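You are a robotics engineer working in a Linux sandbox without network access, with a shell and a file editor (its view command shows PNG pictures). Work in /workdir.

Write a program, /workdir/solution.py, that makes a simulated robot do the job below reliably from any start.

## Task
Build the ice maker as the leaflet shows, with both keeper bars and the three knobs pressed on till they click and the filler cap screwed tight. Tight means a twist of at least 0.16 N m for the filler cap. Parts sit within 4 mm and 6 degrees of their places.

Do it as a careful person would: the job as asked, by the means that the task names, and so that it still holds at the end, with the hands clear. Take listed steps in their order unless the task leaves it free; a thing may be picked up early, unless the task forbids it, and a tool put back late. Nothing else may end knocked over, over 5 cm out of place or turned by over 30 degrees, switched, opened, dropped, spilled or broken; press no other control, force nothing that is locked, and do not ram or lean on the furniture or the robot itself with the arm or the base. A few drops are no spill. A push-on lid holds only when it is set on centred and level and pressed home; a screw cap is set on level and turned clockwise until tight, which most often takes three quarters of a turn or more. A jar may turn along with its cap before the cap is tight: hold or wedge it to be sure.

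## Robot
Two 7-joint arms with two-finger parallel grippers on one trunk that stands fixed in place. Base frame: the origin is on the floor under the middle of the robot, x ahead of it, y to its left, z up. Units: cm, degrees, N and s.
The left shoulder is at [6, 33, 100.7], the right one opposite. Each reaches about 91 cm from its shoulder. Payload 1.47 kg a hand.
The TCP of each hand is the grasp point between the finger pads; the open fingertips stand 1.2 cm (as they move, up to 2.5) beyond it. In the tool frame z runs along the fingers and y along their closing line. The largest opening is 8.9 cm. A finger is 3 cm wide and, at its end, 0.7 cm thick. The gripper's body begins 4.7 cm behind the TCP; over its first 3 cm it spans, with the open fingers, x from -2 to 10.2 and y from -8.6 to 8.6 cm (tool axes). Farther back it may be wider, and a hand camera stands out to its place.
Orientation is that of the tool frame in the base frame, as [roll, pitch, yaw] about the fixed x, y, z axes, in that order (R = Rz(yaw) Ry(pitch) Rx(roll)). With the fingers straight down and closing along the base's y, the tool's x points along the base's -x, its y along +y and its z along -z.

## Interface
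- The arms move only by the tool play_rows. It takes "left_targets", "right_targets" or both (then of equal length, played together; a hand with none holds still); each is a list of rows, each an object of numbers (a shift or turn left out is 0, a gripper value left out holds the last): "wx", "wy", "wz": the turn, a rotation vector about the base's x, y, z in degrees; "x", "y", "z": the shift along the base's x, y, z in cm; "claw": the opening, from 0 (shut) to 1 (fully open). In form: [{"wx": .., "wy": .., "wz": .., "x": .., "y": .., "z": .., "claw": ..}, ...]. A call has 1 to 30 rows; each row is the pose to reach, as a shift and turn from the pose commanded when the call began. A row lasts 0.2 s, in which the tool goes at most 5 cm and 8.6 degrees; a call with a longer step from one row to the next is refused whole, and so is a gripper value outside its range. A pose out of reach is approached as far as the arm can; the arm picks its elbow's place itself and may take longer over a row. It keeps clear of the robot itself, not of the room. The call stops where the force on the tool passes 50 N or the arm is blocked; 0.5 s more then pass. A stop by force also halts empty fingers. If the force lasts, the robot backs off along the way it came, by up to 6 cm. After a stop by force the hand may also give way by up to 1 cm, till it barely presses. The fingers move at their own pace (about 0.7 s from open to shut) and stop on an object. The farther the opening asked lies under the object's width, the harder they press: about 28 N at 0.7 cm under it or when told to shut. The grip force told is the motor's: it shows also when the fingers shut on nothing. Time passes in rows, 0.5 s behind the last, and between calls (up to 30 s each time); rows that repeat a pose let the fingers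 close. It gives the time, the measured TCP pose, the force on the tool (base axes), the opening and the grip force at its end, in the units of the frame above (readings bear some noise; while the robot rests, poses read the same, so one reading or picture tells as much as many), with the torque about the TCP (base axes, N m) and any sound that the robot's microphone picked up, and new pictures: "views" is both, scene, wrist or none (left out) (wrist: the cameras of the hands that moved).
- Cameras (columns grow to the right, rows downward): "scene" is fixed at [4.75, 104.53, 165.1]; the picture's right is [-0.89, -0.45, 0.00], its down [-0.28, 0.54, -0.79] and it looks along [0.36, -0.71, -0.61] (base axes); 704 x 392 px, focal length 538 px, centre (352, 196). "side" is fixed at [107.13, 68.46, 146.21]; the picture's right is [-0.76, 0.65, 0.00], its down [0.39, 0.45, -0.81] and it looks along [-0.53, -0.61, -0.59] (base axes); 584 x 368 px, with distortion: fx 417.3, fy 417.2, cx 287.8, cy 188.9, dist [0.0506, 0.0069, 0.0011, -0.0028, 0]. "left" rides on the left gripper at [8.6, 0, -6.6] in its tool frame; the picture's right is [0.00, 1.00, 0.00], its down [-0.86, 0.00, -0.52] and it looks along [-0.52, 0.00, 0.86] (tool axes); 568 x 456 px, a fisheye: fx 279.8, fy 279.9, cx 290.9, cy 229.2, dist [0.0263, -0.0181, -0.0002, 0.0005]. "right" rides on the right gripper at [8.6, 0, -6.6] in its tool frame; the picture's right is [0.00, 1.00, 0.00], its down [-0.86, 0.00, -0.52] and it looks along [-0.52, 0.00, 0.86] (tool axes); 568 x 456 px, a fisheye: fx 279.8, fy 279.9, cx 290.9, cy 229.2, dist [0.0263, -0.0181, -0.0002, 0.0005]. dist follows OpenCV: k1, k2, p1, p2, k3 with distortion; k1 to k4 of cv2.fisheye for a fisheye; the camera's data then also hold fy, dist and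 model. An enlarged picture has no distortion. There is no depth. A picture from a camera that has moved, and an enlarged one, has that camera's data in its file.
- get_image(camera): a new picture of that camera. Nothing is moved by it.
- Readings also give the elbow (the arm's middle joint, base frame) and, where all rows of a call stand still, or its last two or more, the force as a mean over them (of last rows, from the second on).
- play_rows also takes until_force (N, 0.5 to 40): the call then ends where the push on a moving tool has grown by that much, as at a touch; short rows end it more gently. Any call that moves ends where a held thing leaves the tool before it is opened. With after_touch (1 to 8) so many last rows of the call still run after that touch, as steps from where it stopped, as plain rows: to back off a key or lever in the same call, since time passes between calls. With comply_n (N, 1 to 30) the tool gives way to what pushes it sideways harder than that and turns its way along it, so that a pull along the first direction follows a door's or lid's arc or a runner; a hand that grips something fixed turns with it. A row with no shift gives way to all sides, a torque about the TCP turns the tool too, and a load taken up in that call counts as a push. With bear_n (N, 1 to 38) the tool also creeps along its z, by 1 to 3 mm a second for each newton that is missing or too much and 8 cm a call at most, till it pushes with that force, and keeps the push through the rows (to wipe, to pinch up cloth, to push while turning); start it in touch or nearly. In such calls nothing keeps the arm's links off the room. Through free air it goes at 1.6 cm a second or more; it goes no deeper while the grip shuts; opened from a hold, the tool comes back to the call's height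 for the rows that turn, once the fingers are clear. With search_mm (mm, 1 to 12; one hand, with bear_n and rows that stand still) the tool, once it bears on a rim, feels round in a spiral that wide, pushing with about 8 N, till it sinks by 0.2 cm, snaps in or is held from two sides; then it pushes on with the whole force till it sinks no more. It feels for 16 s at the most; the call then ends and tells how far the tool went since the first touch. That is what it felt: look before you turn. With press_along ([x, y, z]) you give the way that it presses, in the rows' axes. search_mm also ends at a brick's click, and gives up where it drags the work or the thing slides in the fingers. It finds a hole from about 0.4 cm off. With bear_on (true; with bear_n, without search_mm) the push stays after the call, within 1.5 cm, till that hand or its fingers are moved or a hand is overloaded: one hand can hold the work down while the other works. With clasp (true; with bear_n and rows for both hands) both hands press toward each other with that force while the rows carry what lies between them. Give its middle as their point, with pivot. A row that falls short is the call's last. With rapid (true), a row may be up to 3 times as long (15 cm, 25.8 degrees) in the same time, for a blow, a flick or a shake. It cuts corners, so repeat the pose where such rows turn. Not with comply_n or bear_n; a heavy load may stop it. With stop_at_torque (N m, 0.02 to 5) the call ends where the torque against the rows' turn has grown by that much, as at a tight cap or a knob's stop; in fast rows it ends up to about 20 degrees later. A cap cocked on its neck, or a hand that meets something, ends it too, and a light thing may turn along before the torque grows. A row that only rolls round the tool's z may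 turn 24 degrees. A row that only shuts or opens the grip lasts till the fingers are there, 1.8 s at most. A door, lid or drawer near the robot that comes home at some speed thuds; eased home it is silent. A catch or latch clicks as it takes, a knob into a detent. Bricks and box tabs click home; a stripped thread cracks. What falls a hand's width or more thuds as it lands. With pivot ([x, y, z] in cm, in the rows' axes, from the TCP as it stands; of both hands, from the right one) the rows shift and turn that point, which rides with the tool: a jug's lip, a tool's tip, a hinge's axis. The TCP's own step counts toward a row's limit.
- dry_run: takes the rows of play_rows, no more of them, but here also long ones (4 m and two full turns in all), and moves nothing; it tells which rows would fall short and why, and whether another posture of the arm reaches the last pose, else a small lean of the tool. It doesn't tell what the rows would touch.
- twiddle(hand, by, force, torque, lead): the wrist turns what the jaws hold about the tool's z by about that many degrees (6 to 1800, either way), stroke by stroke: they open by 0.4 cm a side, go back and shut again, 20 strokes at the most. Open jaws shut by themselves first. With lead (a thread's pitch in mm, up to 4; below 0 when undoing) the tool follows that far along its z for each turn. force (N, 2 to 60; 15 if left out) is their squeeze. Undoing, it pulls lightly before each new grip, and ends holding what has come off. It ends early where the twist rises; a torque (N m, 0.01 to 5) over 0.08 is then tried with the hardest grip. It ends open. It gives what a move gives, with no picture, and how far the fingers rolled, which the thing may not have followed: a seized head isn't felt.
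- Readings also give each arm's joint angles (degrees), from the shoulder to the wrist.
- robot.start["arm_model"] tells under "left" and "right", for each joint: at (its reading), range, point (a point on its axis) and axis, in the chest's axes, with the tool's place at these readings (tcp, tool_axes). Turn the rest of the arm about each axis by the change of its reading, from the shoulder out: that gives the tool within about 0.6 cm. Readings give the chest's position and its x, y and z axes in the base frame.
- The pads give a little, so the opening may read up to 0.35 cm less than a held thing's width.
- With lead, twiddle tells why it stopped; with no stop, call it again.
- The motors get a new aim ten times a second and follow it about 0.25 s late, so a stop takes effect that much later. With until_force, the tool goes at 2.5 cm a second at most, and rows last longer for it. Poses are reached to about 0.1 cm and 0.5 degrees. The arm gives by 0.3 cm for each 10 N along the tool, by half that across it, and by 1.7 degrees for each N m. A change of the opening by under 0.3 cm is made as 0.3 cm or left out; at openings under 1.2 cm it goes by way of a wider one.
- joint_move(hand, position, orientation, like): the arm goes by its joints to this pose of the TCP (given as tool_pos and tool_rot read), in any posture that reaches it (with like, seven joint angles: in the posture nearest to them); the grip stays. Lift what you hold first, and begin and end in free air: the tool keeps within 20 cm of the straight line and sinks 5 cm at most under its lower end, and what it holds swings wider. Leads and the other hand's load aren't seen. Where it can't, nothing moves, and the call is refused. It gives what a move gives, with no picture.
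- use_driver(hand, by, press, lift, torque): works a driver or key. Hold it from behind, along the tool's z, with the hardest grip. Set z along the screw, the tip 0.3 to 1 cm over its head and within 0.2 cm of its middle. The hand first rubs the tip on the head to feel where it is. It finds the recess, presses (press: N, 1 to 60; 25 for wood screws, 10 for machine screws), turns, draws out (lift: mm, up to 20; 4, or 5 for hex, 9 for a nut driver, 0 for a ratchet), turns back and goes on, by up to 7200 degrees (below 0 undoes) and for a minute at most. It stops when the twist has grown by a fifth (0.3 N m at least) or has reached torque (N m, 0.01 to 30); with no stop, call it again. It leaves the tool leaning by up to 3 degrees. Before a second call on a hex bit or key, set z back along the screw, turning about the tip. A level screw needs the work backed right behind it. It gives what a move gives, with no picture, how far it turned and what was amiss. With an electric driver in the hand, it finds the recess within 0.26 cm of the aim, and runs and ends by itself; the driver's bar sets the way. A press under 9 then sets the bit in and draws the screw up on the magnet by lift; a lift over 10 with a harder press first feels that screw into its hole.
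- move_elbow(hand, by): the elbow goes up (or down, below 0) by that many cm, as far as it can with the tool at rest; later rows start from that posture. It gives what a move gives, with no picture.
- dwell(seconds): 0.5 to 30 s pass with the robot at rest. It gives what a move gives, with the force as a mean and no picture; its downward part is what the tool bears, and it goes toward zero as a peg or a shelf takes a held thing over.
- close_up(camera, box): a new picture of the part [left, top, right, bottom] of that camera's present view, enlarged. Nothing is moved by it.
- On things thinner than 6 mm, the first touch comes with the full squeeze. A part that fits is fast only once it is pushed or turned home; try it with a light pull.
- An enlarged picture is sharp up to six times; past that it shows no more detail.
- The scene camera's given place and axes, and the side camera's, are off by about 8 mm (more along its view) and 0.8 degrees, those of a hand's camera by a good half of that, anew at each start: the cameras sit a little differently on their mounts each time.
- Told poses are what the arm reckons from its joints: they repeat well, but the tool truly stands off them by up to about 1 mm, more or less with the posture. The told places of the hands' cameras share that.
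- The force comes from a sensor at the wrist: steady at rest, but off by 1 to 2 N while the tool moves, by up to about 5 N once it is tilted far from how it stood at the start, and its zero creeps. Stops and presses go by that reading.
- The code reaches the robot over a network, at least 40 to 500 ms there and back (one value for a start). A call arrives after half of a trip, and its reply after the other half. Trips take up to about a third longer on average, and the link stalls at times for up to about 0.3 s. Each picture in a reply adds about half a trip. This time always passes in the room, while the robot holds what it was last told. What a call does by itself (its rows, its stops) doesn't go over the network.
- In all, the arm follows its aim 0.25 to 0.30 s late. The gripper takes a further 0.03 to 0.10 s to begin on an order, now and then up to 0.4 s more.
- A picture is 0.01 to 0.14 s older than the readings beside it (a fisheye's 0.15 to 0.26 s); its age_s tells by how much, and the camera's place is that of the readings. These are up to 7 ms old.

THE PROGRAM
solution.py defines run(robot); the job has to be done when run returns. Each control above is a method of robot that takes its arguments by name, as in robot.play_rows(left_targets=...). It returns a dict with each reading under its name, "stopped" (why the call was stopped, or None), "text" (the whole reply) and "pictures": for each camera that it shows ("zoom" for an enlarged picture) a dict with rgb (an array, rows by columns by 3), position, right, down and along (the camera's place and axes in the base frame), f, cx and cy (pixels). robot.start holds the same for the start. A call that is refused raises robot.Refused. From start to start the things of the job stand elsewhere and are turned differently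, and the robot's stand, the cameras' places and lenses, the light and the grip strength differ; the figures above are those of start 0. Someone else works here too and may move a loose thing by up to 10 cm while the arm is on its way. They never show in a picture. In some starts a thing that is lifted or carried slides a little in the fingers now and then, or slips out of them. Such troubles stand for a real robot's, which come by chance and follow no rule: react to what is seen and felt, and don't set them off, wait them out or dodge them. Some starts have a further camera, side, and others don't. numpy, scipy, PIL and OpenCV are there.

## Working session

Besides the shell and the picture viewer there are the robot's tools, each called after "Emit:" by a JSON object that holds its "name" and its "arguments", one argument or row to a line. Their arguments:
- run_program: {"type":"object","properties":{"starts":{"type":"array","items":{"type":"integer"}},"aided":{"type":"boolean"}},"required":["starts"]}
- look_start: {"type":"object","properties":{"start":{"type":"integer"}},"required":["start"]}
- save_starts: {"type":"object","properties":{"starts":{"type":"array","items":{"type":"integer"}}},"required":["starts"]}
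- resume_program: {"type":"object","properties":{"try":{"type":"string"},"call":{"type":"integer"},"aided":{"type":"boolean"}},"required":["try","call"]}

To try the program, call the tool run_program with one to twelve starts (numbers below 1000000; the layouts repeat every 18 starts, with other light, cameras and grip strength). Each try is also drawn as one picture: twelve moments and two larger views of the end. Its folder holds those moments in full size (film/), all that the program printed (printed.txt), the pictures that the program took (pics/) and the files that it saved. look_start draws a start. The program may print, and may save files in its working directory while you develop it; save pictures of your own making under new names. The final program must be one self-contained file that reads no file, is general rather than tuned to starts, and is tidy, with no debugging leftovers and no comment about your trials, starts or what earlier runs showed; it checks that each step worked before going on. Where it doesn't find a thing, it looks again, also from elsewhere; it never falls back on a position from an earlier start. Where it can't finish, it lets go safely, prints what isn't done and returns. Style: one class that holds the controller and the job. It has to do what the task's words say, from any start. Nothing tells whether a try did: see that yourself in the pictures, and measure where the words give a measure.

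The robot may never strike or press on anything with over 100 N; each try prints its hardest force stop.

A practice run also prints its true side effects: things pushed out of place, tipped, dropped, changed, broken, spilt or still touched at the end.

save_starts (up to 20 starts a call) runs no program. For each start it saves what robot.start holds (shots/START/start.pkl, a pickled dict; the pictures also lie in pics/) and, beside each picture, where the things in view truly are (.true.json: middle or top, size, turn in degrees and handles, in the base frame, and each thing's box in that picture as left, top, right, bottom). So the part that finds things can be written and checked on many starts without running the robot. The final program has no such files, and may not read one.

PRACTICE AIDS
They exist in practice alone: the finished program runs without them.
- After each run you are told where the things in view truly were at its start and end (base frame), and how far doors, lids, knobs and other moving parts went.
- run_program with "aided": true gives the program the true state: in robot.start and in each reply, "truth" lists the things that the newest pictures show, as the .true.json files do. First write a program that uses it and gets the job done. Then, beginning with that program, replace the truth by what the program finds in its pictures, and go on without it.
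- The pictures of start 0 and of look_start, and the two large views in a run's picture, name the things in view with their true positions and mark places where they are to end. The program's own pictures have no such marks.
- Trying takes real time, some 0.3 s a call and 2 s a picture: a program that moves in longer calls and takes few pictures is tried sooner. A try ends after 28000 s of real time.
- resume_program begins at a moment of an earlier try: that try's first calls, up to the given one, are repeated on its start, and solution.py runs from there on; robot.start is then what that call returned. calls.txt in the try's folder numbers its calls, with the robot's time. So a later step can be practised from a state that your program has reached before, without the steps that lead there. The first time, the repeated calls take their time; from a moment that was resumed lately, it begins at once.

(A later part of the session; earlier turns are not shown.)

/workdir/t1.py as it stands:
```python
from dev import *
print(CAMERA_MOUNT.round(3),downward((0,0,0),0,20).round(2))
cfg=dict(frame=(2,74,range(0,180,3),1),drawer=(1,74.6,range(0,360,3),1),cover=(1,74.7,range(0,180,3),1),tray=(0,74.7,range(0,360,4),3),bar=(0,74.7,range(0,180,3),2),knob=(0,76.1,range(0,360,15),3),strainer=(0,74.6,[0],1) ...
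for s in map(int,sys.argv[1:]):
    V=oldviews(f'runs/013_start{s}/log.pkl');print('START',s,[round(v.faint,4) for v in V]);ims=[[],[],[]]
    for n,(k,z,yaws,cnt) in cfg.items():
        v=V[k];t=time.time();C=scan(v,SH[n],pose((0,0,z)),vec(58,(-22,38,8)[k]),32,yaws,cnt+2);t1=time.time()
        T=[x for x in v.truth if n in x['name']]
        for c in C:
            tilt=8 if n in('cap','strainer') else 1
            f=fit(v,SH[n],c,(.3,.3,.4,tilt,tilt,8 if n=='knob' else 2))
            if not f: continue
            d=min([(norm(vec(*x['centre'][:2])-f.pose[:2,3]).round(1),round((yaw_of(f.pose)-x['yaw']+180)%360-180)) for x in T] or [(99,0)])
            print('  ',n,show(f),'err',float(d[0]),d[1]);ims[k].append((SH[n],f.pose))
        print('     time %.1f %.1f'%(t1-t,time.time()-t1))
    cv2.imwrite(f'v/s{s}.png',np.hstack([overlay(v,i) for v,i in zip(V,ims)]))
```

```bash
cd /workdir; ls; wc -l p1_geometry.py p2_vision.py dev.py t1.py; cat p1_geometry.py
```

```text
dev.py
fit1.pkl
geo.py
kin.py
old
p1_geometry.py
p2_vision.py
pics
runs
sheet.py
shots
show_truth.py
solution.py
start0
t1.py
tl.py
v
  283 p1_geometry.py
  287 p2_vision.py
   20 dev.py
   16 t1.py
  606 total
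"""Builds the ice maker: drawer, trays, keeper bars, knobs, cover, strainer and filler cap.

Every part has an edge model, which is searched for and fitted in the pictures of the hand
cameras. Poses are 4x4 matrices; units are cm, degrees and N.
"""
from types import SimpleNamespace as Record

import cv2
import numpy as np
from scipy.spatial.transform import Rotation

# ---------------------------------------------------------------------------- geometry

X, Y, Z = np.eye(3)
inv = np.linalg.inv
norm = np.linalg.norm


def vec(*values):
    return np.array(values, float)


def unit(v):
    return v / np.maximum(norm(v, axis=-1, keepdims=True), 1e-9)


def pose(place=(0, 0, 0), turn=(0, 0, 0)):
    """The pose (or stack of poses) with this place and rotation vector."""
    place, turn = np.broadcast_arrays(np.array(place, float), np.array(turn, float))
    m = np.zeros(place.shape[:-1] + (4, 4))
    m[..., :3, :3] = Rotation.from_rotvec(turn.copy(), degrees=True).as_matrix()
    m[..., :3, 3] = place
    m[..., 3, 3] = 1
    return m


def turn_of(m):
    return Rotation.from_matrix(m[:3, :3]).as_rotvec(degrees=True)


def yaw_of(m):
    return np.degrees(np.arctan2(m[1, 0], m[0, 0]))


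def angle_between(u, v):
    return np.degrees(np.arccos(np.clip(unit(u) @ unit(v), -1, 1)))


def carried(m, points):
    return np.asarray(points, float) @ m[:3, :3].T + m[:3, 3]


def shifted(m, shift):
    return pose(shift) @ m


def gap(a, b):
    """Distance and angle between two poses."""
    return norm(a[:3, 3] - b[:3, 3]), norm(turn_of(b @ inv(a)))


def between(a, b, share):
    m = pose(turn=turn_of(b @ inv(a)) * share) @ a
    m[:3, 3] = a[:3, 3] + (b[:3, 3] - a[:3, 3]) * share
    return m


def downward(place, heading, lean=0):
    """A tool pose, fingers down, with the camera looking toward `heading`.

    A positive lean tips the fingers toward the side that the camera rides on.
    """
    return pose(place, Z * heading) @ pose(turn=Y * (180 + lean))


# ---------------------------------------------------------------------------- part models
# An edge point is a row (place, tangent, bulge). With a bulge it stands for the outline of a
# rod of that radius round the place. A solid is a convex set of rows (normal, offset).

def line(a, b, bulge=0.0, pitch=0.25):
    a, b = vec(*a), vec(*b)
    n = max(1, int(norm(b - a) / pitch + 0.4))
    places = a + (b - a) * ((np.arange(n) + 0.5) / n)[:, None]
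    return np.c_[places, np.tile(unit(b - a), (n, 1)), np.full(n, bulge)]


def rod(a, b, radius, pitch=0.25):
    return np.r_[line(a, b, radius, pitch), line(a, b, -radius, pitch)]


def ring(centre, radius, axis=Z, n=32):
    u = unit(np.cross(axis, X if abs(axis[0]) < 0.5 else Y))
    v = np.cross(axis, u)
    a = (np.arange(n)[:, None] + 0.5) * 2 * np.pi / n
    return np.c_[vec(*centre) + radius * (np.cos(a) * u + np.sin(a) * v),
                 np.cos(a) * v - np.sin(a) * u, np.zeros(n)]


def rim(hx, hy, z, corner, radius=0.0):
    """The four sides of a level rectangle, short of its corners."""
    sides = [((corner - hx, s * hy, z), (hx - corner, s * hy, z)) for s in (-1, 1)]
    sides += [((s * hx, corner - hy, z), (s * hx, hy - corner, z)) for s in (-1, 1)]
    return np.concatenate([rod(a, b, radius) if radius else line(a, b) for a, b in sides])


def box(x0, x1, y0, y1, z0, z1):
    corners = vec((x0, y0, z0), (x1, y1, z1))
    return np.c_[np.r_[np.eye(3), -np.eye(3)], np.r_[corners.max(0), -corners.min(0)]]


def drum(a, b, radius):
    a, b = vec(*a), vec(*b)
    axis = unit(b - a)
    normals = ring((0, 0, 0), 1, axis, 16)[:, :3]
    return np.r_[np.c_[normals, normals @ a + 0.98 * radius],
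                 [np.r_[axis, axis @ b], np.r_[-axis, -axis @ a]]]


def model(edges, solids, colour, marks, key=()):
    """`marks` are points that show the colour; `key` edges tell which way round a part lies."""
    rows = np.concatenate([*edges, *key])
    is_key = np.arange(len(rows)) >= sum(len(e) for e in edges)
    return Record(edges=rows, key=is_key, solids=solids, colour=colour,
                  marks=np.concatenate(marks)[:, :3])


def frame_model():
    """Origin under the middle; the drawer opening faces -y."""
    edges, marks = [], []
    solids = [box(-10.6, 10.6, -6.2, 7, 0, 0.5), box(-10.6, 10.6, 6.6, 7, 0, 7.9)]
    for s in (-1, 1):
        solids += [box(s * 10.2, s * 10.6, -7, 7, 0, 12),
                   box(-10.6, 10.6, s * 5.6, s * 7, 5.4, 7.9)]
        edges += [line((s * x, -6.8, z), (s * x, 6.8, z))
                  for x, z in ((10.6, 12), (10.2, 12), (10.6, 0))]
        edges += [line((-10.2, s * 5.6, 5.4), (10.2, s * 5.6, 5.4)),
                  line((-10.6, s * 7, 0), (10.6, s * 7, 0))]
        marks += [line((-9, s * 6.3, 7), (9, s * 6.3, 7), pitch=2)]
        for t in (-1, 1):
            edges += [line((s * 10.6, t * 7, 0.2), (s * 10.6, t * 7, 11.7)),
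                      line((s * 10.2, t * 7, 9.5), (s * 10.2, t * 7, 11.7)),
                      rod((t * 3.3, s * 6.3, 9.3), (t * 3.3, s * 6.3, 9.85), 0.3, 0.15)]
            for a, b in ((0.68, 5.92), (7.28, 10.2)):
                solids.append(box(t * a, t * b, s * 5.6, s * 7, 7.9, 9.2))
                edges += [line((t * (a + 0.1), s * y, 9.2), (t * (b - 0.1), s * y, 9.2))
                          for y in (5.6, 7)]
            for x in (-6.6, 0, 6.6):
                edges.append(line((x + t * 0.68, s * 5.7, 9.2), (x + t * 0.68, s * 6.9, 9.2)))
                edges += [line((x + t * 0.43, s * y, 8.1), (x + t * 0.43, s * y, 8.9))
                          for y in (5.6, 7)]
    edges.append(line((-10.2, -7, 5.4), (10.2, -7, 5.4)))
    return model(edges, solids, "plain", marks)


def drawer_model():
    """Origin under the middle of the bin; the handle is at -y."""
    handle = [rod((s * 2.36, -7.86, 1.7), (s * 2.36, -7.86, 2.8), 0.1) for s in (-1, 1)]
    for z in (1.5, 3.0):
        handle.append(rod((-2.15, -7.86, z), (2.15, -7.86, z), 0.1))
        handle += [rod((s * 2.36, -7.66, z), (s * 2.36, -6.7, z), 0.1) for s in (-1, 1)]
    solids = [box(-2.46, 2.46, -7.86, -6.6, 1.5, 3), box(-2.36, 2.36, -7.96, -6.6, 1.5, 3),
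              box(-2.36, 2.36, -7.86, -6.6, 1.4, 3.1)]
    return model([rim(9.88, 6.48, 4.26, 0.7, 0.12), rim(9.93, 6.5, 0, 0.7)], solids, "blue",
                 [line((-2, -7.4, 2.6), (2, -7.4, 2.6), pitch=0.5)], handle)


def tray_model():
    """Origin under the middle of the cups; the long shaft points to -y."""
    edges = [rim(2.725, 5.225, 2.1, 0.6, 0.075), rim(2.4, 4.8, 0.1, 0.6, 0.1),
             rod((0, -7, 1.75), (0, -5.65, 1.75), 0.4), rod((0, 5.65, 1.75), (0, 6.8, 1.75), 0.4),
             ring((0, 6.93, 1.75), 0.37, Y, 10), rod((0, -2.3, 3.34), (0, 2.3, 3.34), 0.16)]
    for s in (-1, 1):
        edges += [rod((0, s * 2.34, 2.35), (0, s * 2.34, 3.2), 0.16),
                  rod((0, s * 2.7, 2), (0, s * 4.8, 2), 0.16)]
        edges += [rod((s * 0.45, y, 1.94), (s * 2.2, y, 1.94), 0.12) for y in (-2.61, 0, 2.61)]
    key = [rod((0, -9, 1.75), (0, -7.3, 1.75), 0.4), ring((0, -9.15, 1.75), 0.37, Y, 10)]
    solids = [box(-2.5, 2.5, -4.9, 4.9, 0.1, 1), box(-2.63, 2.63, -5.13, 5.13, 1, 1.76),
              box(-0.14, 0.14, -2.4, 2.4, 0, 3.36), box(-0.14, 0.14, -5.3, 5.3, 0, 2.04),
              drum((0, -9.15, 1.75), (0, -5.3, 1.75), 0.4),
              drum((0, 5.3, 1.75), (0, 6.93, 1.75), 0.4)]
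    marks = [line((x, -4, 1.5), (x, 4, 1.5), pitch=2) for x in (-1.5, 1.5)]
    marks.append(line((0, -9, 1.75), (0, -7.2, 1.75), pitch=0.4))
    return model(edges, solids, "blue", marks, key)


def bar_model():
    """Origin under the middle; the bar runs along x and its holes along z."""
    edges = [rim(10, 0.7, z, 0.1) for z in (0, 1.2)]
    edges += [line((x, y, 0.1), (x, y, 1.1)) for x in (-10, 10) for y in (-0.7, 0.7)]
    return model(edges, [box(-10, 10, -0.7, 0.7, 0, 1.2)], "plain",
                 [line((-9.6, 0, 0.8), (9.6, 0, 0.8), pitch=2.2)],
                 [ring((x, 0, 1.2), 0.33, Z, 12) for x in (-3.3, 3.3)])


def knob_model():
    """Origin in the middle; the bore opens toward +y."""
    edges = [rod((0, -0.8, 0), (0, 0.9, 0), 1.38, 0.12), ring((0, -0.9, 0), 1.38, Y),
             ring((0, -1.1, 0), 1.18, Y), ring((0, 1.1, 0), 1.36, Y)]
    solids = [drum((0, -0.9, 0), (0, 1.1, 0), 1.37), drum((0, -1.1, 0), (0, 1.1, 0), 1.17)]
    return model(edges, solids, "blue", [ring((0, y, 0), 0.7, Y, 4) for y in (-0.5, 0.5)],
                 [ring((0, 1.1, 0), 0.61, Y, 16)])


def cover_model():
    """Origin in the middle of the skirt's lower edge."""
    edges = [rim(10.7, 7.1, 1.76, 0.6, 0.3), rim(11, 7.4, 0, 0.7),
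             rod((0, 0, 2.3), (0, 0, 3.7), 2.09), ring((0, 0, 3.95), 2.09)]
    solids = [box(-11, 11, -7.4, 7.4, 0, 1.76), box(-10.7, 10.7, -7.1, 7.1, 0, 2.06),
              drum((0, 0, 2), (0, 0, 3.95), 2.09)]
    return model(edges, solids, "plain", [ring((0, 0, 2), 5.5, Z, 10)],
                 [ring((0, 0, 3.95), 1.66)])


def strainer_model():
    """Origin under the basket; the stem points up."""
    edges = [ring((0, 0, 1.75), 1.96), ring((0, 0, 1.56), 1.96), ring((0, 0, 1.75), 1.35),
             ring((0, 0, 0), 1.4), rod((0, 0, 0.2), (0, 0, 1.4), 1.4, 0.2)]
    key = [rod((0, 0, 1.8), (0, 0, 2.8), 0.5, 0.15), ring((0, 0, 3), 0.45, Z, 14)]
    solids = [drum((0, 0, 1.56), (0, 0, 1.75), 1.96), drum((0, 0, 0), (0, 0, 1.75), 1.4),
              drum((0, 0, 1.75), (0, 0, 3), 0.5)]
    return model(edges, solids, "green", [ring((0, 0, 1.7), 1.65, Z, 10)], key)


def cap_model():
    """Origin in the middle of the open end."""
    edges = [rod((0, 0, 0.3), (0, 0, 2.6), 2.5, 0.15), ring((0, 0, 0), 2.49, Z, 48),
             ring((0, 0, 2.85), 2.5, Z, 48), ring((0, 0, 3.07), 2.27, Z, 48)]
    solids = [drum((0, 0, 0), (0, 0, 2.85), 2.5), drum((0, 0, 0), (0, 0, 3.07), 2.27)]
    return model(edges, solids, "blue", [ring((0, 0, 2.5), 1.8, Z, 10)])


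def joined(members):
    """One model from (model, pose) pairs; the first gives the colour."""
    edges, solids = [], []
    for member, m in members:
        e = member.edges
        edges.append(np.c_[carried(m, e[:, :3]), e[:, 3:6] @ m[:3, :3].T, e[:, 6]])
        for solid in member.solids:
            normals = solid[:, :3] @ m[:3, :3].T
            solids.append(np.c_[normals, solid[:, 3] + normals @ m[:3, 3]])
    first, m = members[0]
    return model(edges, solids, first.colour, [carried(m, first.marks)])


# ---------------------------------------------------------------------------- the hand

FULL_OPENING = 8.9
CAMERA_MOUNT = pose((8.6, 0, -6.6), Y * -31.1) @ pose(turn=Z * 90)


def fingertip(opening):
    """How far the fingertips stand beyond the TCP."""
    return 2.5 - 1.3 * (opening / FULL_OPENING) ** 2.5


def hand_solids(opening):
    """What hides things from the hand's own camera, in tool axes."""
    half, tip = opening / 2, fingertip(opening)
    solids = [box(-2, 2.6, -4.5, 4.5, -9, -4.7)]
    for s in (-1, 1):
        solids += [box(-1.5, 1.5, s * half, s * (half + 1.2), -3, tip),
                   box(-1.8, 1.8, s * half, s * (half + 2.8), -5, tip - 2.8)]
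    return solids


def hand_outline(opening, closed):
    """Points round the hand, in tool axes, that have to stay clear while it grips."""
    tip = fingertip(closed)
    return vec(*[(x, s * y, z) for s in (-1, 1)
                 for y, z, xs in ((opening / 2, tip, (-1.5, 0, 1.5)),
                                  (opening / 2 + 0.8, tip, (-1.5, 0, 1.5)),
                                  (opening / 2 + 1.3, tip - 2, (-1.5, 1.5)),
                                  (opening / 2 + 2.6, -2, (-1.8, 1.8)),
                                  (6.6 + opening / 4.5, -4.7, (-2, 0, 2)),
                                  (4.5, -4.7, (-2, 2, 5)), (2.5, -4.7, (6, 8, 10.2)),
                                  (2.5, -7, (11.5,)))
                 for x in xs])


def clearance(points, solids):
    return min((points @ s[:, :3].T - s[:, 3]).max(1).min() for s in solids)
```

```bash
cd /workdir; cat p2_vision.py; cat dev.py; cat t1.py
```

```text
# ---------------------------------------------------------------------------- vision

BINS = 8  # edge directions told apart; one more map holds a colour


def make_view(picture, tool, mount, opening):
    image = cv2.GaussianBlur(picture["rgb"].astype(np.float32), (0, 0), 0.7)
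    grain = np.median(contrast(image[:, 1:] - image[:, :-1], image[:, 1:]))
    return Record(image=image, f=picture["f"], centre=vec(picture["cx"], picture["cy"]),
                  tool=tool, camera=tool @ mount, opening=opening,
                  faint=max(0.006, 1.2 * grain))


def project(view, points):
    local = (points - view.camera[:3, 3]) @ view.camera[:3, :3]
    return view.centre + view.f * local[..., :2] / np.maximum(local[..., 2:], 1e-3)


def sample(image, pixels):
    pixels = pixels.astype(np.float32)
    return cv2.remap(image, pixels[..., 0], pixels[..., 1], cv2.INTER_LINEAR,
                     borderMode=cv2.BORDER_REPLICATE)


def contrast(change, colour):
    return norm(change, axis=-1) / (norm(colour, axis=-1) + 60)


def blueness(image):
    return (image[..., 2] - image[..., 0]) / (image[..., 2] + image[..., 0] + 10)


def has_colour(image, colour):
    """How well each pixel shows the colour, from 0 to 1."""
    red, green, blue = np.moveaxis(image, -1, 0)
    if colour == "blue":
        level = (blueness(image) - 0.1) / 0.1
    elif colour == "green":
        level = ((green - np.maximum(red, blue)) / (green + 10) - 0.08) / 0.1
    else:
        level = (0.24 - abs(blueness(image))) / 0.08
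    return np.clip(level, 0, 1)


def feature_maps(image, colour):
    """Edge strength by direction of the edge's normal, and the colour, each from 0 to 1."""
    gx, gy = cv2.Sobel(image, -1, 1, 0) / 8, cv2.Sobel(image, -1, 0, 1) / 8
    u = cv2.GaussianBlur((gx * gx - gy * gy).sum(2), (0, 0), 0.7)
    v = cv2.GaussianBlur((2 * gx * gy).sum(2), (0, 0), 0.7)
    size = np.hypot(u, v) + 1e-6
    strength = size / (norm(image, axis=2) + 60) ** 2
    strength = strength / (strength + 0.02 ** 2)
    maps = [strength * np.clip((u * np.cos(a) + v * np.sin(a)) / size, 0, 1) ** 2
            for a in np.arange(BINS) * 2 * np.pi / BINS]
    return np.array(maps + [has_colour(image, colour)], np.float32)


def direction_bin(tangent):
    normal = np.arctan2(tangent[..., 0], -tangent[..., 1])
    return np.round(normal * BINS / np.pi).astype(int) % BINS


def widened(maps, radius):
    """The maps made tolerant of a shift by this many pixels."""
    radius = max(1, round(radius))
    disc = cv2.getStructuringElement(cv2.MORPH_ELLIPSE, (2 * radius + 1,) * 2)
    edges = [cv2.GaussianBlur(cv2.dilate(m, disc), (0, 0), 0.7 * radius) for m in maps[:BINS]]
    return np.array(edges + [cv2.GaussianBlur(maps[BINS], (0, 0), 0.7 * radius)])


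def hidden(points, eye, solids, grow):
    """Which points have one of the solids, grown by that much, between them and the eye."""
    out = np.zeros(len(points), bool)
    for solid in solids:
        room = solid[:, 3] + grow - points @ solid[:, :3].T
        rate = (eye - points) @ solid[:, :3].T
        t = room / np.where(abs(rate) < 1e-9, 1e-9, rate)
        enter = np.where(rate < 0, t, 0).max(1)
        out |= enter < np.where(rate >= 0, t, 1).min(1).clip(None, 1)
    return out


def in_sight(view, points, blockers):
    """Which points are in the picture and not behind the hand or a (solids, pose, grow)."""
    eye = view.camera[:3, 3]
    pixels = project(view, points)
    seen = ((pixels > 4) & (pixels < vec(*view.image.shape[1::-1]) - 5)).all(1)
    for solids, m, grow in [(hand_solids(view.opening), view.tool, 0.25), *blockers]:
        back = inv(m)
        seen[seen] = ~hidden(carried(back, points[seen]), carried(back, eye), solids, grow)
    return seen


def outline(edges, m, eye):
    """Places and tangents of a model's edge points as they show from the eye."""
    places, tangents, bulge = carried(m, edges[:, :3]), edges[:, 3:6] @ m[:3, :3].T, edges[:, 6:]
    toward = eye - places
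    toward -= tangents * (toward * tangents).sum(1, keepdims=True)
    distance = norm(toward, axis=1, keepdims=True) + 1e-9
    toward /= distance
    sine = np.clip(bulge / distance, -0.9, 0.9)
    offset = np.cross(tangents, toward) * np.sqrt(1 - sine ** 2) + toward * sine
    return places + bulge * offset, tangents


def visible_edges(view, shape, m, others):
    eye = view.camera[:3, 3]
    places, tangents = outline(shape.edges, m, eye)
    blockers = [(shape.solids, m, -0.04)] + [(o.solids, at, 0.05) for o, at in others]
    across = abs((unit(places - eye) * tangents).sum(1)) < 0.93
    return np.flatnonzero(across & in_sight(view, places, blockers))


def visible_marks(view, shape, m, others):
    marks = carried(m, shape.marks)
    return marks[in_sight(view, marks, [(o.solids, at, 0.05) for o, at in others])]


def nearest_edges(view, places, tangents, reach):
    """For each model point its normal in the picture, the offset of the edge along that normal
    (pixels, within reach) and that edge's strength."""
    pixels = project(view, places)
    along = unit(project(view, places + 0.01 * tangents) - pixels)
    normals = along[:, ::-1] * (-1, 1)
    offsets = np.arange(-reach - 1, reach + 1.01, 0.5)
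    rays = pixels[:, None] + offsets[None, :, None] * normals[:, None]
    profile = sum(sample(view.image, rays + k * along[:, None]) for k in (-1.5, 0, 1.5)) / 3
    slope = contrast(profile[:, 2:] - profile[:, :-2], profile[:, 1:-1])
    before, here, after = slope[:, :-2], slope[:, 1:-1], slope[:, 2:]
    strength = np.clip(here / view.faint - 1, 0, None)
    strength = strength / (strength + 4) * ((here > before) & (here >= after))
    offsets = offsets[2:-2]
    best = np.arange(len(places)), (strength * np.exp(-1.4 * (offsets / reach) ** 2)).argmax(1)
    a, b, c = before[best], here[best], after[best]
    fine = 0.25 * np.clip((a - c) / np.minimum(a - 2 * b + c, -1e-9), -1, 1)
    return normals, offsets[best[1]] + fine, strength[best]


def pixel_size(view, m):
    """Centimetres to a pixel at a pose's place."""
    return max(6, (m[:3, 3] - view.camera[:3, 3]) @ view.camera[:3, 2]) / view.f


def displaced(guess, axes, offset):
    """The guess (or a stack) shifted along and turned about these axes by six numbers."""
    return axes @ pose(offset[..., :3], offset[..., 3:]) @ inv(axes) @ guess


def rough_offsets(view, shape, guess, spread, axes, others):
    """A few likely offsets from the guess, by a random search that narrows in rounds."""
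    index = visible_edges(view, shape, guess, others)
    if len(index) < 12:
        return []
    random = np.random.default_rng(0)
    places, tangents = outline(shape.edges[random.permutation(index)[:140]], guess,
                               view.camera[:3, 3])
    layer = direction_bin(project(view, places + 0.01 * tangents) - project(view, places))
    marks = visible_marks(view, shape, guess, others)
    weights = np.r_[np.full(len(places), 1 / len(places)),
                    np.full(len(marks), 0.3 / max(1, len(marks)))]
    layer = np.r_[layer, np.full(len(marks), BINS)]
    points = carried(inv(guess), np.r_[places, marks])
    half = cv2.resize(view.image, None, fx=0.5, fy=0.5, interpolation=cv2.INTER_AREA)
    maps = feature_maps(half, shape.colour)
    lever = np.sqrt((norm(places - axes[:3, 3], axis=1) ** 2).mean())
    per_cm = np.repeat([1, np.degrees(1 / lever)], 3)

    def scores(offsets, tolerant):
        poses = displaced(guess, axes, offsets)
        moved = points @ poses[:, :3, :3].transpose(0, 2, 1) + poses[:, None, :3, 3]
        pixels = np.clip(project(view, moved) / 2 + 0.25, 0, vec(*half.shape[1::-1]) - 1)
        columns, rows = np.moveaxis(pixels.astype(int), -1, 0)
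        prior = 0.01 * ((offsets / spread) ** 2).sum(1)
        return tolerant[layer, rows, columns] @ weights - prior

    offsets = random.normal(size=(3000, 6)) * spread
    offsets[0] = 0
    for tolerance in (0.2, 0.12, 0.06):
        tolerant = widened(maps, tolerance / pixel_size(view, guess) / 2)
        for _ in range(2):
            best = offsets[np.argsort(-scores(offsets, tolerant))[:40]]
            step = np.minimum(0.5 * spread, tolerance * per_cm)
            children = np.repeat(best, 20, axis=0) + random.normal(size=(800, 6)) * step
            offsets = np.r_[best, children]
    distinct = []
    for offset in best:
        if all(norm((offset - other) / per_cm) > 0.25 for other in distinct):
            distinct.append(offset)
    return distinct[:3]


def polish(view, shape, guess, spread, axes, others, offset):
    """Least-squares fit of the model's edges to the picture's, and how well they then agree."""
    eye = view.camera[:3, 3]
    size = pixel_size(view, guess)
    slack = max(1.1, 0.04 / size)
    for step, reach in enumerate(np.array([5, 4, 3, 2.5, 2, 2, 2]) * slack):
        m = displaced(guess, axes, offset)
        if step % 3 == 0:
            index = visible_edges(view, shape, m, others)
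            if len(index) < 12:
                return None
        places, tangents = outline(shape.edges[index], m, eye)
        normals, miss, strength = nearest_edges(view, places, tangents, round(reach))
        pixels = project(view, places)
        pull = np.stack([((project(view, places + 1e-4 * e) - pixels) * normals).sum(1) / 1e-4
                         for e in np.eye(3)], 1)
        twist = np.radians(np.cross(places - carried(axes, offset[:3]), pull))
        jacobian = np.c_[pull @ axes[:3, :3], twist @ axes[:3, :3]]
        weight = strength / (1 + (miss / (0.3 * reach)) ** 2)
        weight *= min(1, 40 / (weight.sum() + 1e-9)) / (0.5 * slack) ** 2
        certainty = jacobian.T @ (jacobian * weight[:, None])
        offset = offset + np.linalg.solve(certainty + np.diag(spread ** -2),
                                          jacobian.T @ (weight * miss) - offset / spread ** 2)
    m = displaced(guess, axes, offset)
    agrees = (abs(miss) < slack) & (strength > 0.08)
    key = shape.key[index]
    marks = visible_marks(view, shape, m, others)
    tint = has_colour(sample(view.image, project(view, marks)[None]), shape.colour).mean() \
        if len(marks) else 1.0
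    return Record(pose=m, agreement=agrees.mean(), count=len(index), tint=tint,
                  key=agrees[key].mean() if key.sum() > 5 else None, certainty=certainty,
                  score=agrees.sum() / (len(index) + 10) + 0.3 * tint
                  - 0.005 * ((offset / spread) ** 2).sum())


def fit(view, shape, guess, spread, others=(), axes=None):
    """The best fit of a model near a guess, or None if too little of it is in sight.

    `spread` tells how far off the guess may be: three shifts along and three turns about `axes`
    (the base's axes at the guess's place unless given). `others` are (model, pose) in the way.
    """
    axes = pose(guess[:3, 3]) if axes is None else axes
    spread = vec(*spread)
    fits = [polish(view, shape, guess, spread, axes, others, offset)
            for offset in rough_offsets(view, shape, guess, spread, axes, others)]
    return max(filter(None, fits), key=lambda found: found.score, default=None)


def table_grid(centre, radius, height, cell):
    """Points of a level square grid: rows run along y and columns along x."""
    steps = np.arange(-radius, radius, cell)
    x, y = np.meshgrid(centre[0] + steps, centre[1] + steps)
    return np.dstack([x, y, np.full_like(x, height)])


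def scan(view, shape, rest, centre, radius, yaws, count):
    """The likeliest poses of a part that lies as `rest` does, at any place and of these yaws.

    The picture is laid out flat at each height at which the model has level edges, and the
    model's points are summed there for all places at once.
    """
    cell, margin = 0.25, 56
    places, tangents = outline(shape.edges, rest, rest[:3, 3] + Z * 60)
    back = inv(rest)
    usable = ~hidden(carried(back, places), carried(back, rest[:3, 3] + Z * 60), shape.solids,
                     -0.04) & (abs(tangents[:, 2]) < 0.7)
    index = np.random.default_rng(0).permutation(np.flatnonzero(usable))[:110]
    marks = carried(rest, shape.marks)
    points = np.r_[places[index], marks] - rest[:3, 3] * (1, 1, 0)
    weights = np.r_[np.full(len(index), 1 / len(index)), np.full(len(marks), 0.4 / len(marks))]
    heights = np.round(points[:, 2])
    maps = {}
    for height in np.unique(heights):
        grid = table_grid(centre, radius, points[heights == height, 2].mean(), cell / 2)
        pixels = project(view, grid)
        inside = ((pixels > 0) & (pixels < view.image.shape[1::-1])).all(2)
        layers = widened(feature_maps(sample(view.image, pixels), shape.colour), 1) * inside
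        maps[height] = np.pad(layers[:, ::2, ::2], ((0, 0), (margin,) * 2, (margin,) * 2))
    grid = grid[::2, ::2]
    n = len(grid)
    best, best_yaw = np.zeros((n, n), np.float32), np.zeros((n, n))
    for yaw in yaws:
        spin = pose(turn=Z * yaw)
        cells = np.round(carried(spin, points)[:, :2] / cell).astype(int) + margin
        layers = np.r_[direction_bin(carried(spin, tangents[index])), np.full(len(marks), BINS)]
        total = np.zeros((n, n), np.float32)
        for (column, row), height, layer, weight in zip(cells, heights, layers, weights):
            cv2.scaleAdd(maps[height][layer, row:row + n, column:column + n], weight, total, total)
        best_yaw[total > best] = yaw
        best = np.maximum(best, total)
    peaks = np.argwhere((best == cv2.dilate(best, np.ones((13, 13)))) & (best > 0.5))
    peaks = sorted(map(tuple, peaks), key=lambda peak: -best[peak])[:count]
    level = shifted(rest, rest[:3, 3] * (-1, -1, 0))
    return [pose(grid[peak] * (1, 1, 0), Z * best_yaw[peak]) @ level for peak in peaks]


import pickle,time,sys
exec(open('/workdir/p1_geometry.py').read()+open('/workdir/p2_vision.py').read())
def overlay(view,items,others=()):
    im=view.image.clip(0,255).astype(np.uint8).copy()
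    for sh,m in items:
        i=visible_edges(view,sh,m,others)
        if not len(i): continue
        P,T=outline(sh.edges[i],m,view.camera[:3,3]);sl=max(1.1,.04/pixel_size(view,m));n,d,w=nearest_edges(view,P,T,round(2*sl))
        for p,dd,ww in zip(project(view,P),d,w): cv2.circle(im,(int(p[0]*16),int(p[1]*16)),12,(0,255,0) if abs(dd)<sl and ww>.08 else (255,0,0),-1,cv2.LINE_8,4)
    return im[...,::-1]
def oldviews(path,mounts=None):
    V=[]
    for l in pickle.load(open(path,'rb')):
        T=pose(l['pose'][0]);T[:3,:3]=l['pose'][1];m=CAMERA_MOUNT
        if mounts: m=m@pose(mounts[l['hand']][:3],mounts[l['hand']][3:])
        v=make_view(l['pic'],T,m,l['width']);v.truth=l['truth'];v.tag=l['tag'];v.hand=l['hand'];V.append(v)
    return V
M1={'left':vec(0.022,0.148,-0.414,0.045,0.345,-0.224),'right':vec(0.17,0.118,0.067,0.345,0.073,-0.244)}
SH={n:globals()[n+'_model']() for n in 'frame drawer tray bar knob cover strainer cap'.split()}
def show(f): return '%s %s a%.2f n%d t%.2f k%s s%.2f'%(f.pose[:3,3].round(2),turn_of(f.pose).round(1),f.agreement,f.count,f.tint,None if f.key is None else round(f.key,2),f.score) if f else 'None'
from dev import *
print(CAMERA_MOUNT.round(3),downward((0,0,0),0,20).round(2))
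cfg=dict(frame=(2,74,range(0,180,3),1),drawer=(1,74.6,range(0,360,3),1),cover=(1,74.7,range(0,180,3),1),tray=(0,74.7,range(0,360,4),3),bar=(0,74.7,range(0,180,3),2),knob=(0,76.1,range(0,360,15),3),strainer=(0,74.6,[0],1),cap=(0,74.6,[0],1))
for s in map(int,sys.argv[1:]):
    V=oldviews(f'runs/013_start{s}/log.pkl');print('START',s,[round(v.faint,4) for v in V]);ims=[[],[],[]]
    for n,(k,z,yaws,cnt) in cfg.items():
        v=V[k];t=time.time();C=scan(v,SH[n],pose((0,0,z)),vec(58,(-22,38,8)[k]),32,yaws,cnt+2);t1=time.time()
        T=[x for x in v.truth if n in x['name']]
        for c in C:
            tilt=8 if n in('cap','strainer') else 1
            f=fit(v,SH[n],c,(.3,.3,.4,tilt,tilt,8 if n=='knob' else 2))
            if not f: continue
            d=min([(norm(vec(*x['centre'][:2])-f.pose[:2,3]).round(1),round((yaw_of(f.pose)-x['yaw']+180)%360-180)) for x in T] or [(99,0)])
            print('  ',n,show(f),'err',float(d[0]),d[1]);ims[k].append((SH[n],f.pose))
        print('     time %.1f %.1f'%(t1-t,time.time()-t1))
    cv2.imwrite(f'v/s{s}.png',np.hstack([overlay(v,i) for v,i in zip(V,ims)]))
```

```bash
cd /workdir; cat old/ctl.py
```

```text
DOWN=np.diag([-1.,1,-1,1])
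def upright(p,az,lean=0,roll=0): return pose(p,Z*az)@pose(w=Y*lean)@pose(w=X*roll)@DOWN
def moved(m,d): m=m.copy();m[:3,3]+=d;return m
def between(a,b,f):
    m=pose(w=rotvec(b@inv(a))*f)@a;m[:3,3]=a[:3,3]+(b[:3,3]-a[:3,3])*f;return m
SWIVEL={'left':15.,'right':28.}
SEED={'left':[-50,15,50,110,-10,70,0],'right':[-100,-28,110,110,28,65,0]}
class Ctl:
    def __init__(s,robot):
        s.robot=robot;s.state=robot.start;s.mount={h:MOUNT.copy() for h in ('left','right')};s.log=[]
        s.model=robot.start.get('arm_model') or pickle.loads(ARM)
        s.lens={h:Record(f=279.8,c=vec(290.9,229.2),dist=vec(0.0263,-0.0181,-0.0002,0.0005)) for h in s.mount}
    def tool(s,h):
        m=pose(s.state[h+'_tool_pos']);m[:3,:3]=Rotation.from_euler('xyz',s.state[h+'_tool_rot'],degrees=True).as_matrix();return m
    def chain(s,h,q):
        a=s.model[h];m=pose(s.state['chest position']);P=[];A=[]
        for at,p,ax,qq in zip(a['at'],a['point'],a['axis'],q):
            P.append(apply(m,p));A.append(m[:3,:3]@ax);m=m@pose(p,unit(vec(*ax))*(qq-at))@pose(-vec(*p))
        t=pose(a['tcp']);u,_,v=np.linalg.svd(np.array(a['tool_axes']).T);t[:3,:3]=u@v
        return np.array(P),np.array(A),m@t
    def swivel(s,P):
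        u=unit(P[4]-P[0]);up=unit(Z-u*u[2]);e=P[3]-P[0]
        return np.degrees(np.arctan2(e@np.cross(up,u),e@up))
    def ik(s,h,goal,q=None,sw=None):
        sw=SWIVEL[h] if sw is None else sw
        q=vec(*(SEED[h] if q is None else q))
        for _ in range(80):
            P,A,m=s.chain(h,q);w=rotvec(goal@inv(m))
            spin=w@A[6]
            if abs(spin)>20: q[6]+=spin;continue
            J=np.r_[np.cross(A,m[:3,3]-P).T,30*A.T];e=np.r_[goal[:3,3]-m[:3,3],30*np.radians(w)]
            s0=s.swivel(P);g=np.zeros(7)
            for j in range(4):
                Q=P.copy();Q[j+1:]+=1e-4*np.cross(A[j],P[j+1:]-P[j]);g[j]=np.radians(s.swivel(Q)-s0)/1e-4
            J=np.r_[J,[10*g]];e=np.r_[e,10*np.radians(sw-s0)]
            if abs(e).max()<.03: q[6]=(q[6]+180)%360-180;return q
            d=np.degrees(np.linalg.solve(J.T@J+.5*np.eye(7),J.T@e));q+=d*min(1,15/abs(d).max())
        return None
    def say(s,h,tag=''):
        L=s.state
        print(tag,h,L[h+'_tool_pos'],L[h+'_tool_rot'],'F',L[h+'_contact_force'],'T',L[h+'_torque'],'w',L[h+'_gripper_width'],L[h+'_grasp_force'],'t',L['t'],[l for l in L['text'].split('\n') if not l.startswith(('left_','right_','chest','t:')) and 'joints allow' not in l] or '')
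    def swing(s,h,goal,sw=None):
        q=s.ik(h,goal,sw=sw)
        s.state=s.robot.joint_move(hand=h,position=goal[:3,3].tolist(),orientation=Rotation.from_matrix(goal[:3,:3]).as_euler('xyz',degrees=True).tolist(),like=q.tolist())
        s.say(h,'swing %s %s'%(q.round(),s.state[h+'_joint angles']))
    def slide(s,h,goal=None,step=3.,turn=7.,hold=1,claw=None,tag='slide',**kw):
        now=s.tool(h);goal=now if goal is None else goal
        n=int(max(1,np.ceil(np.linalg.norm(goal[:3,3]-now[:3,3])/step),np.ceil(np.linalg.norm(rotvec(goal@inv(now)))/turn)));n=min(n,30-hold)
        rows=[]
        for f in [*(np.arange(1,n+1)/n)]+[1]*hold:
            m=between(now,goal,f);r=dict(zip(('x','y','z','wx','wy','wz'),map(float,[*(m[:3,3]-now[:3,3]),*rotvec(m@inv(now))])))
            if claw is not None: r['claw']=float(claw/8.9)
            rows.append(r)
        s.state=s.robot.play_rows(**{h+'_targets':rows},**kw);s.say(h,tag);return s.state
    def shift(s,h,d,**kw): return s.slide(h,moved(s.tool(h),d),**kw)
    def settle(s,h,goal,**kw):
        s.slide(h,goal,**kw)
        for _ in range(3):
            t=s.tool(h)
            if np.linalg.norm(t[:3,3]-goal[:3,3])<.04 and np.linalg.norm(rotvec(goal@inv(t)))<.2: break
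            s.slide(h,goal,tag='settle')
    def grip(s,h,w):
        s.state=s.robot.play_rows(**{h+'_targets':[{'claw':float(np.clip(w/8.9,0,1))}]});s.say(h,'grip')
    def look(s,h,centre,radius,tag=''):
        L=s.lens[h];L.cam=s.tool(h)@s.mount[h];uv=project(L,vec(*centre));half=max(48,280*np.arctan(radius/np.linalg.norm(L.cam[:3,3]-centre)))
        lo=np.clip(uv-half,0,(568-96,456-96));hi=np.clip(uv+half,96,(568,456))
        r=s.robot.close_up(camera=h,box=[int(x) for x in (*lo,*hi)]);pic=r['pictures']['zoom']
        v=make_view(pic,h,s.state[h+'_gripper_width']);v.told=s.tool(h)@MOUNT;v.cam=s.tool(h)@s.mount[h]
        s.log.append(dict(tag=tag,hand=h,pic=pic,pose=(s.tool(h)[:3,3],s.tool(h)[:3,:3]),width=v.width,truth=r.get('truth')));return v
    def save(s): pickle.dump(s.log,open('log.pkl','wb'))
    def refine(s,views,sh,m,sig=(1,1,.05,.2,.2,5),reaches=(12,8,5,3,2),others=(),tag='',quiet=False):
        m0=m.copy();m=m.copy()
        for reach in reaches:
            H=np.diag(1/vec(*sig)**2);b=-H@np.r_[m[:3,3]-m0[:3,3],rotvec(m@inv(m0))];good=[]
            for v in views:
                eye=v.cam[:3,3];i=visible(v,sh,m,others);P,T=surface(sh.edges[i],m,eye);uv,nn,d,w=match(v,P,T,reach)
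                G=np.stack([((project(v,P+1e-4*e)-uv)*nn).sum(1)/1e-4 for e in np.eye(3)],1);good+=list((abs(d)<1.2)&(w>.1))
                w=w/(1+(d/(.2*reach+.2))**2);J=np.c_[G,np.radians(np.cross(P-m[:3,3],G))];H+=J.T@(J*w[:,None]);b+=J.T@(w*d)
            x=np.linalg.solve(H,b);p=m[:3,3]+x[:3];m=pose(w=x[3:])@m;m[:3,3]=p
        if quiet: return np.mean(good),m
        print('FIT',tag,m[:3,3].round(3),rotvec(m).round(2),'moved',(m[:3,3]-m0[:3,3]).round(3),rotvec(m@inv(m0)).round(2),'good %.2f of %d'%(np.mean(good),len(good)))
        s.n=getattr(s,'n',0)+1;cv2.imwrite('fit%02d_%s.png'%(s.n,tag),overlay(views[0],[(sh,m)])[...,::-1])
        return m
FRAME=frame(mouth=.68);TRAY=tray(rim=2.18,wall=.15,by=4.9,axis=1.75,short=6.93,fw=.16,div=2.61,dw=.12,dz=2.06,sz=2.16);BAR=bar();KNOB=knob(r=1.37,bore=.61,g=.02)
CAP=cap(top=3.03,f=.23,g=.01);STRAINER=strainer(r=1.96,fl=.19,rb=1.4);COVER=cover(deck=2.06,ro=2.09,ri=1.66,top=3.93);DRAWER=drawer(top=4.38,bx=9.93,kx=2.46,ky=7.96,f=.1)
def start1(robot):
    c=Ctl(robot)
    for h,m in {'left':vec(0.022,0.148,-0.414,0.045,0.345,-0.224),'right':vec(0.17,0.118,0.067,0.345,0.073,-0.244)}.items(): c.mount[h]=MOUNT@pose(m[:3],m[3:])
    return c
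def tru(c,name,near=None):
    T=[t for t in (c.robot.get_image(camera='side').get('truth') or []) if name in t['name']]
    if near is not None: T.sort(key=lambda t:np.linalg.norm(vec(*t['centre'])[:len(near)]-near))
    print('TRUTH',[(t['name'],t['centre'],t['yaw'],t['tilt']) for t in T]);return T
FREE=(1,1,1,5,5,5)

def multi(c,v,sh,m,tag,others=(),r=.35,sig=(1,1,.05,.2,.2,5)):
    best=max((c.refine([v],sh,moved(m,(a,b,0)),sig=sig,others=others,quiet=True) for a in (-r,0,r) for b in (-r,0,r)),key=lambda x:x[0])[1]
    return c.refine([v],sh,best,sig=sig,reaches=(3,2),others=others,tag=tag)
def merge(items):
    E=[];S=[]
    for sh,m in items:
        e=sh.edges.copy();e[:,:3]=apply(m,e[:,:3]);e[:,3:6]=e[:,3:6]@m[:3,:3].T;E.append(e)
        for s in sh.solids: n=s[:,:3]@m[:3,:3].T;S.append(np.c_[n,s[:,3]+n@m[:3,3]])
    return shape(E,S)
```

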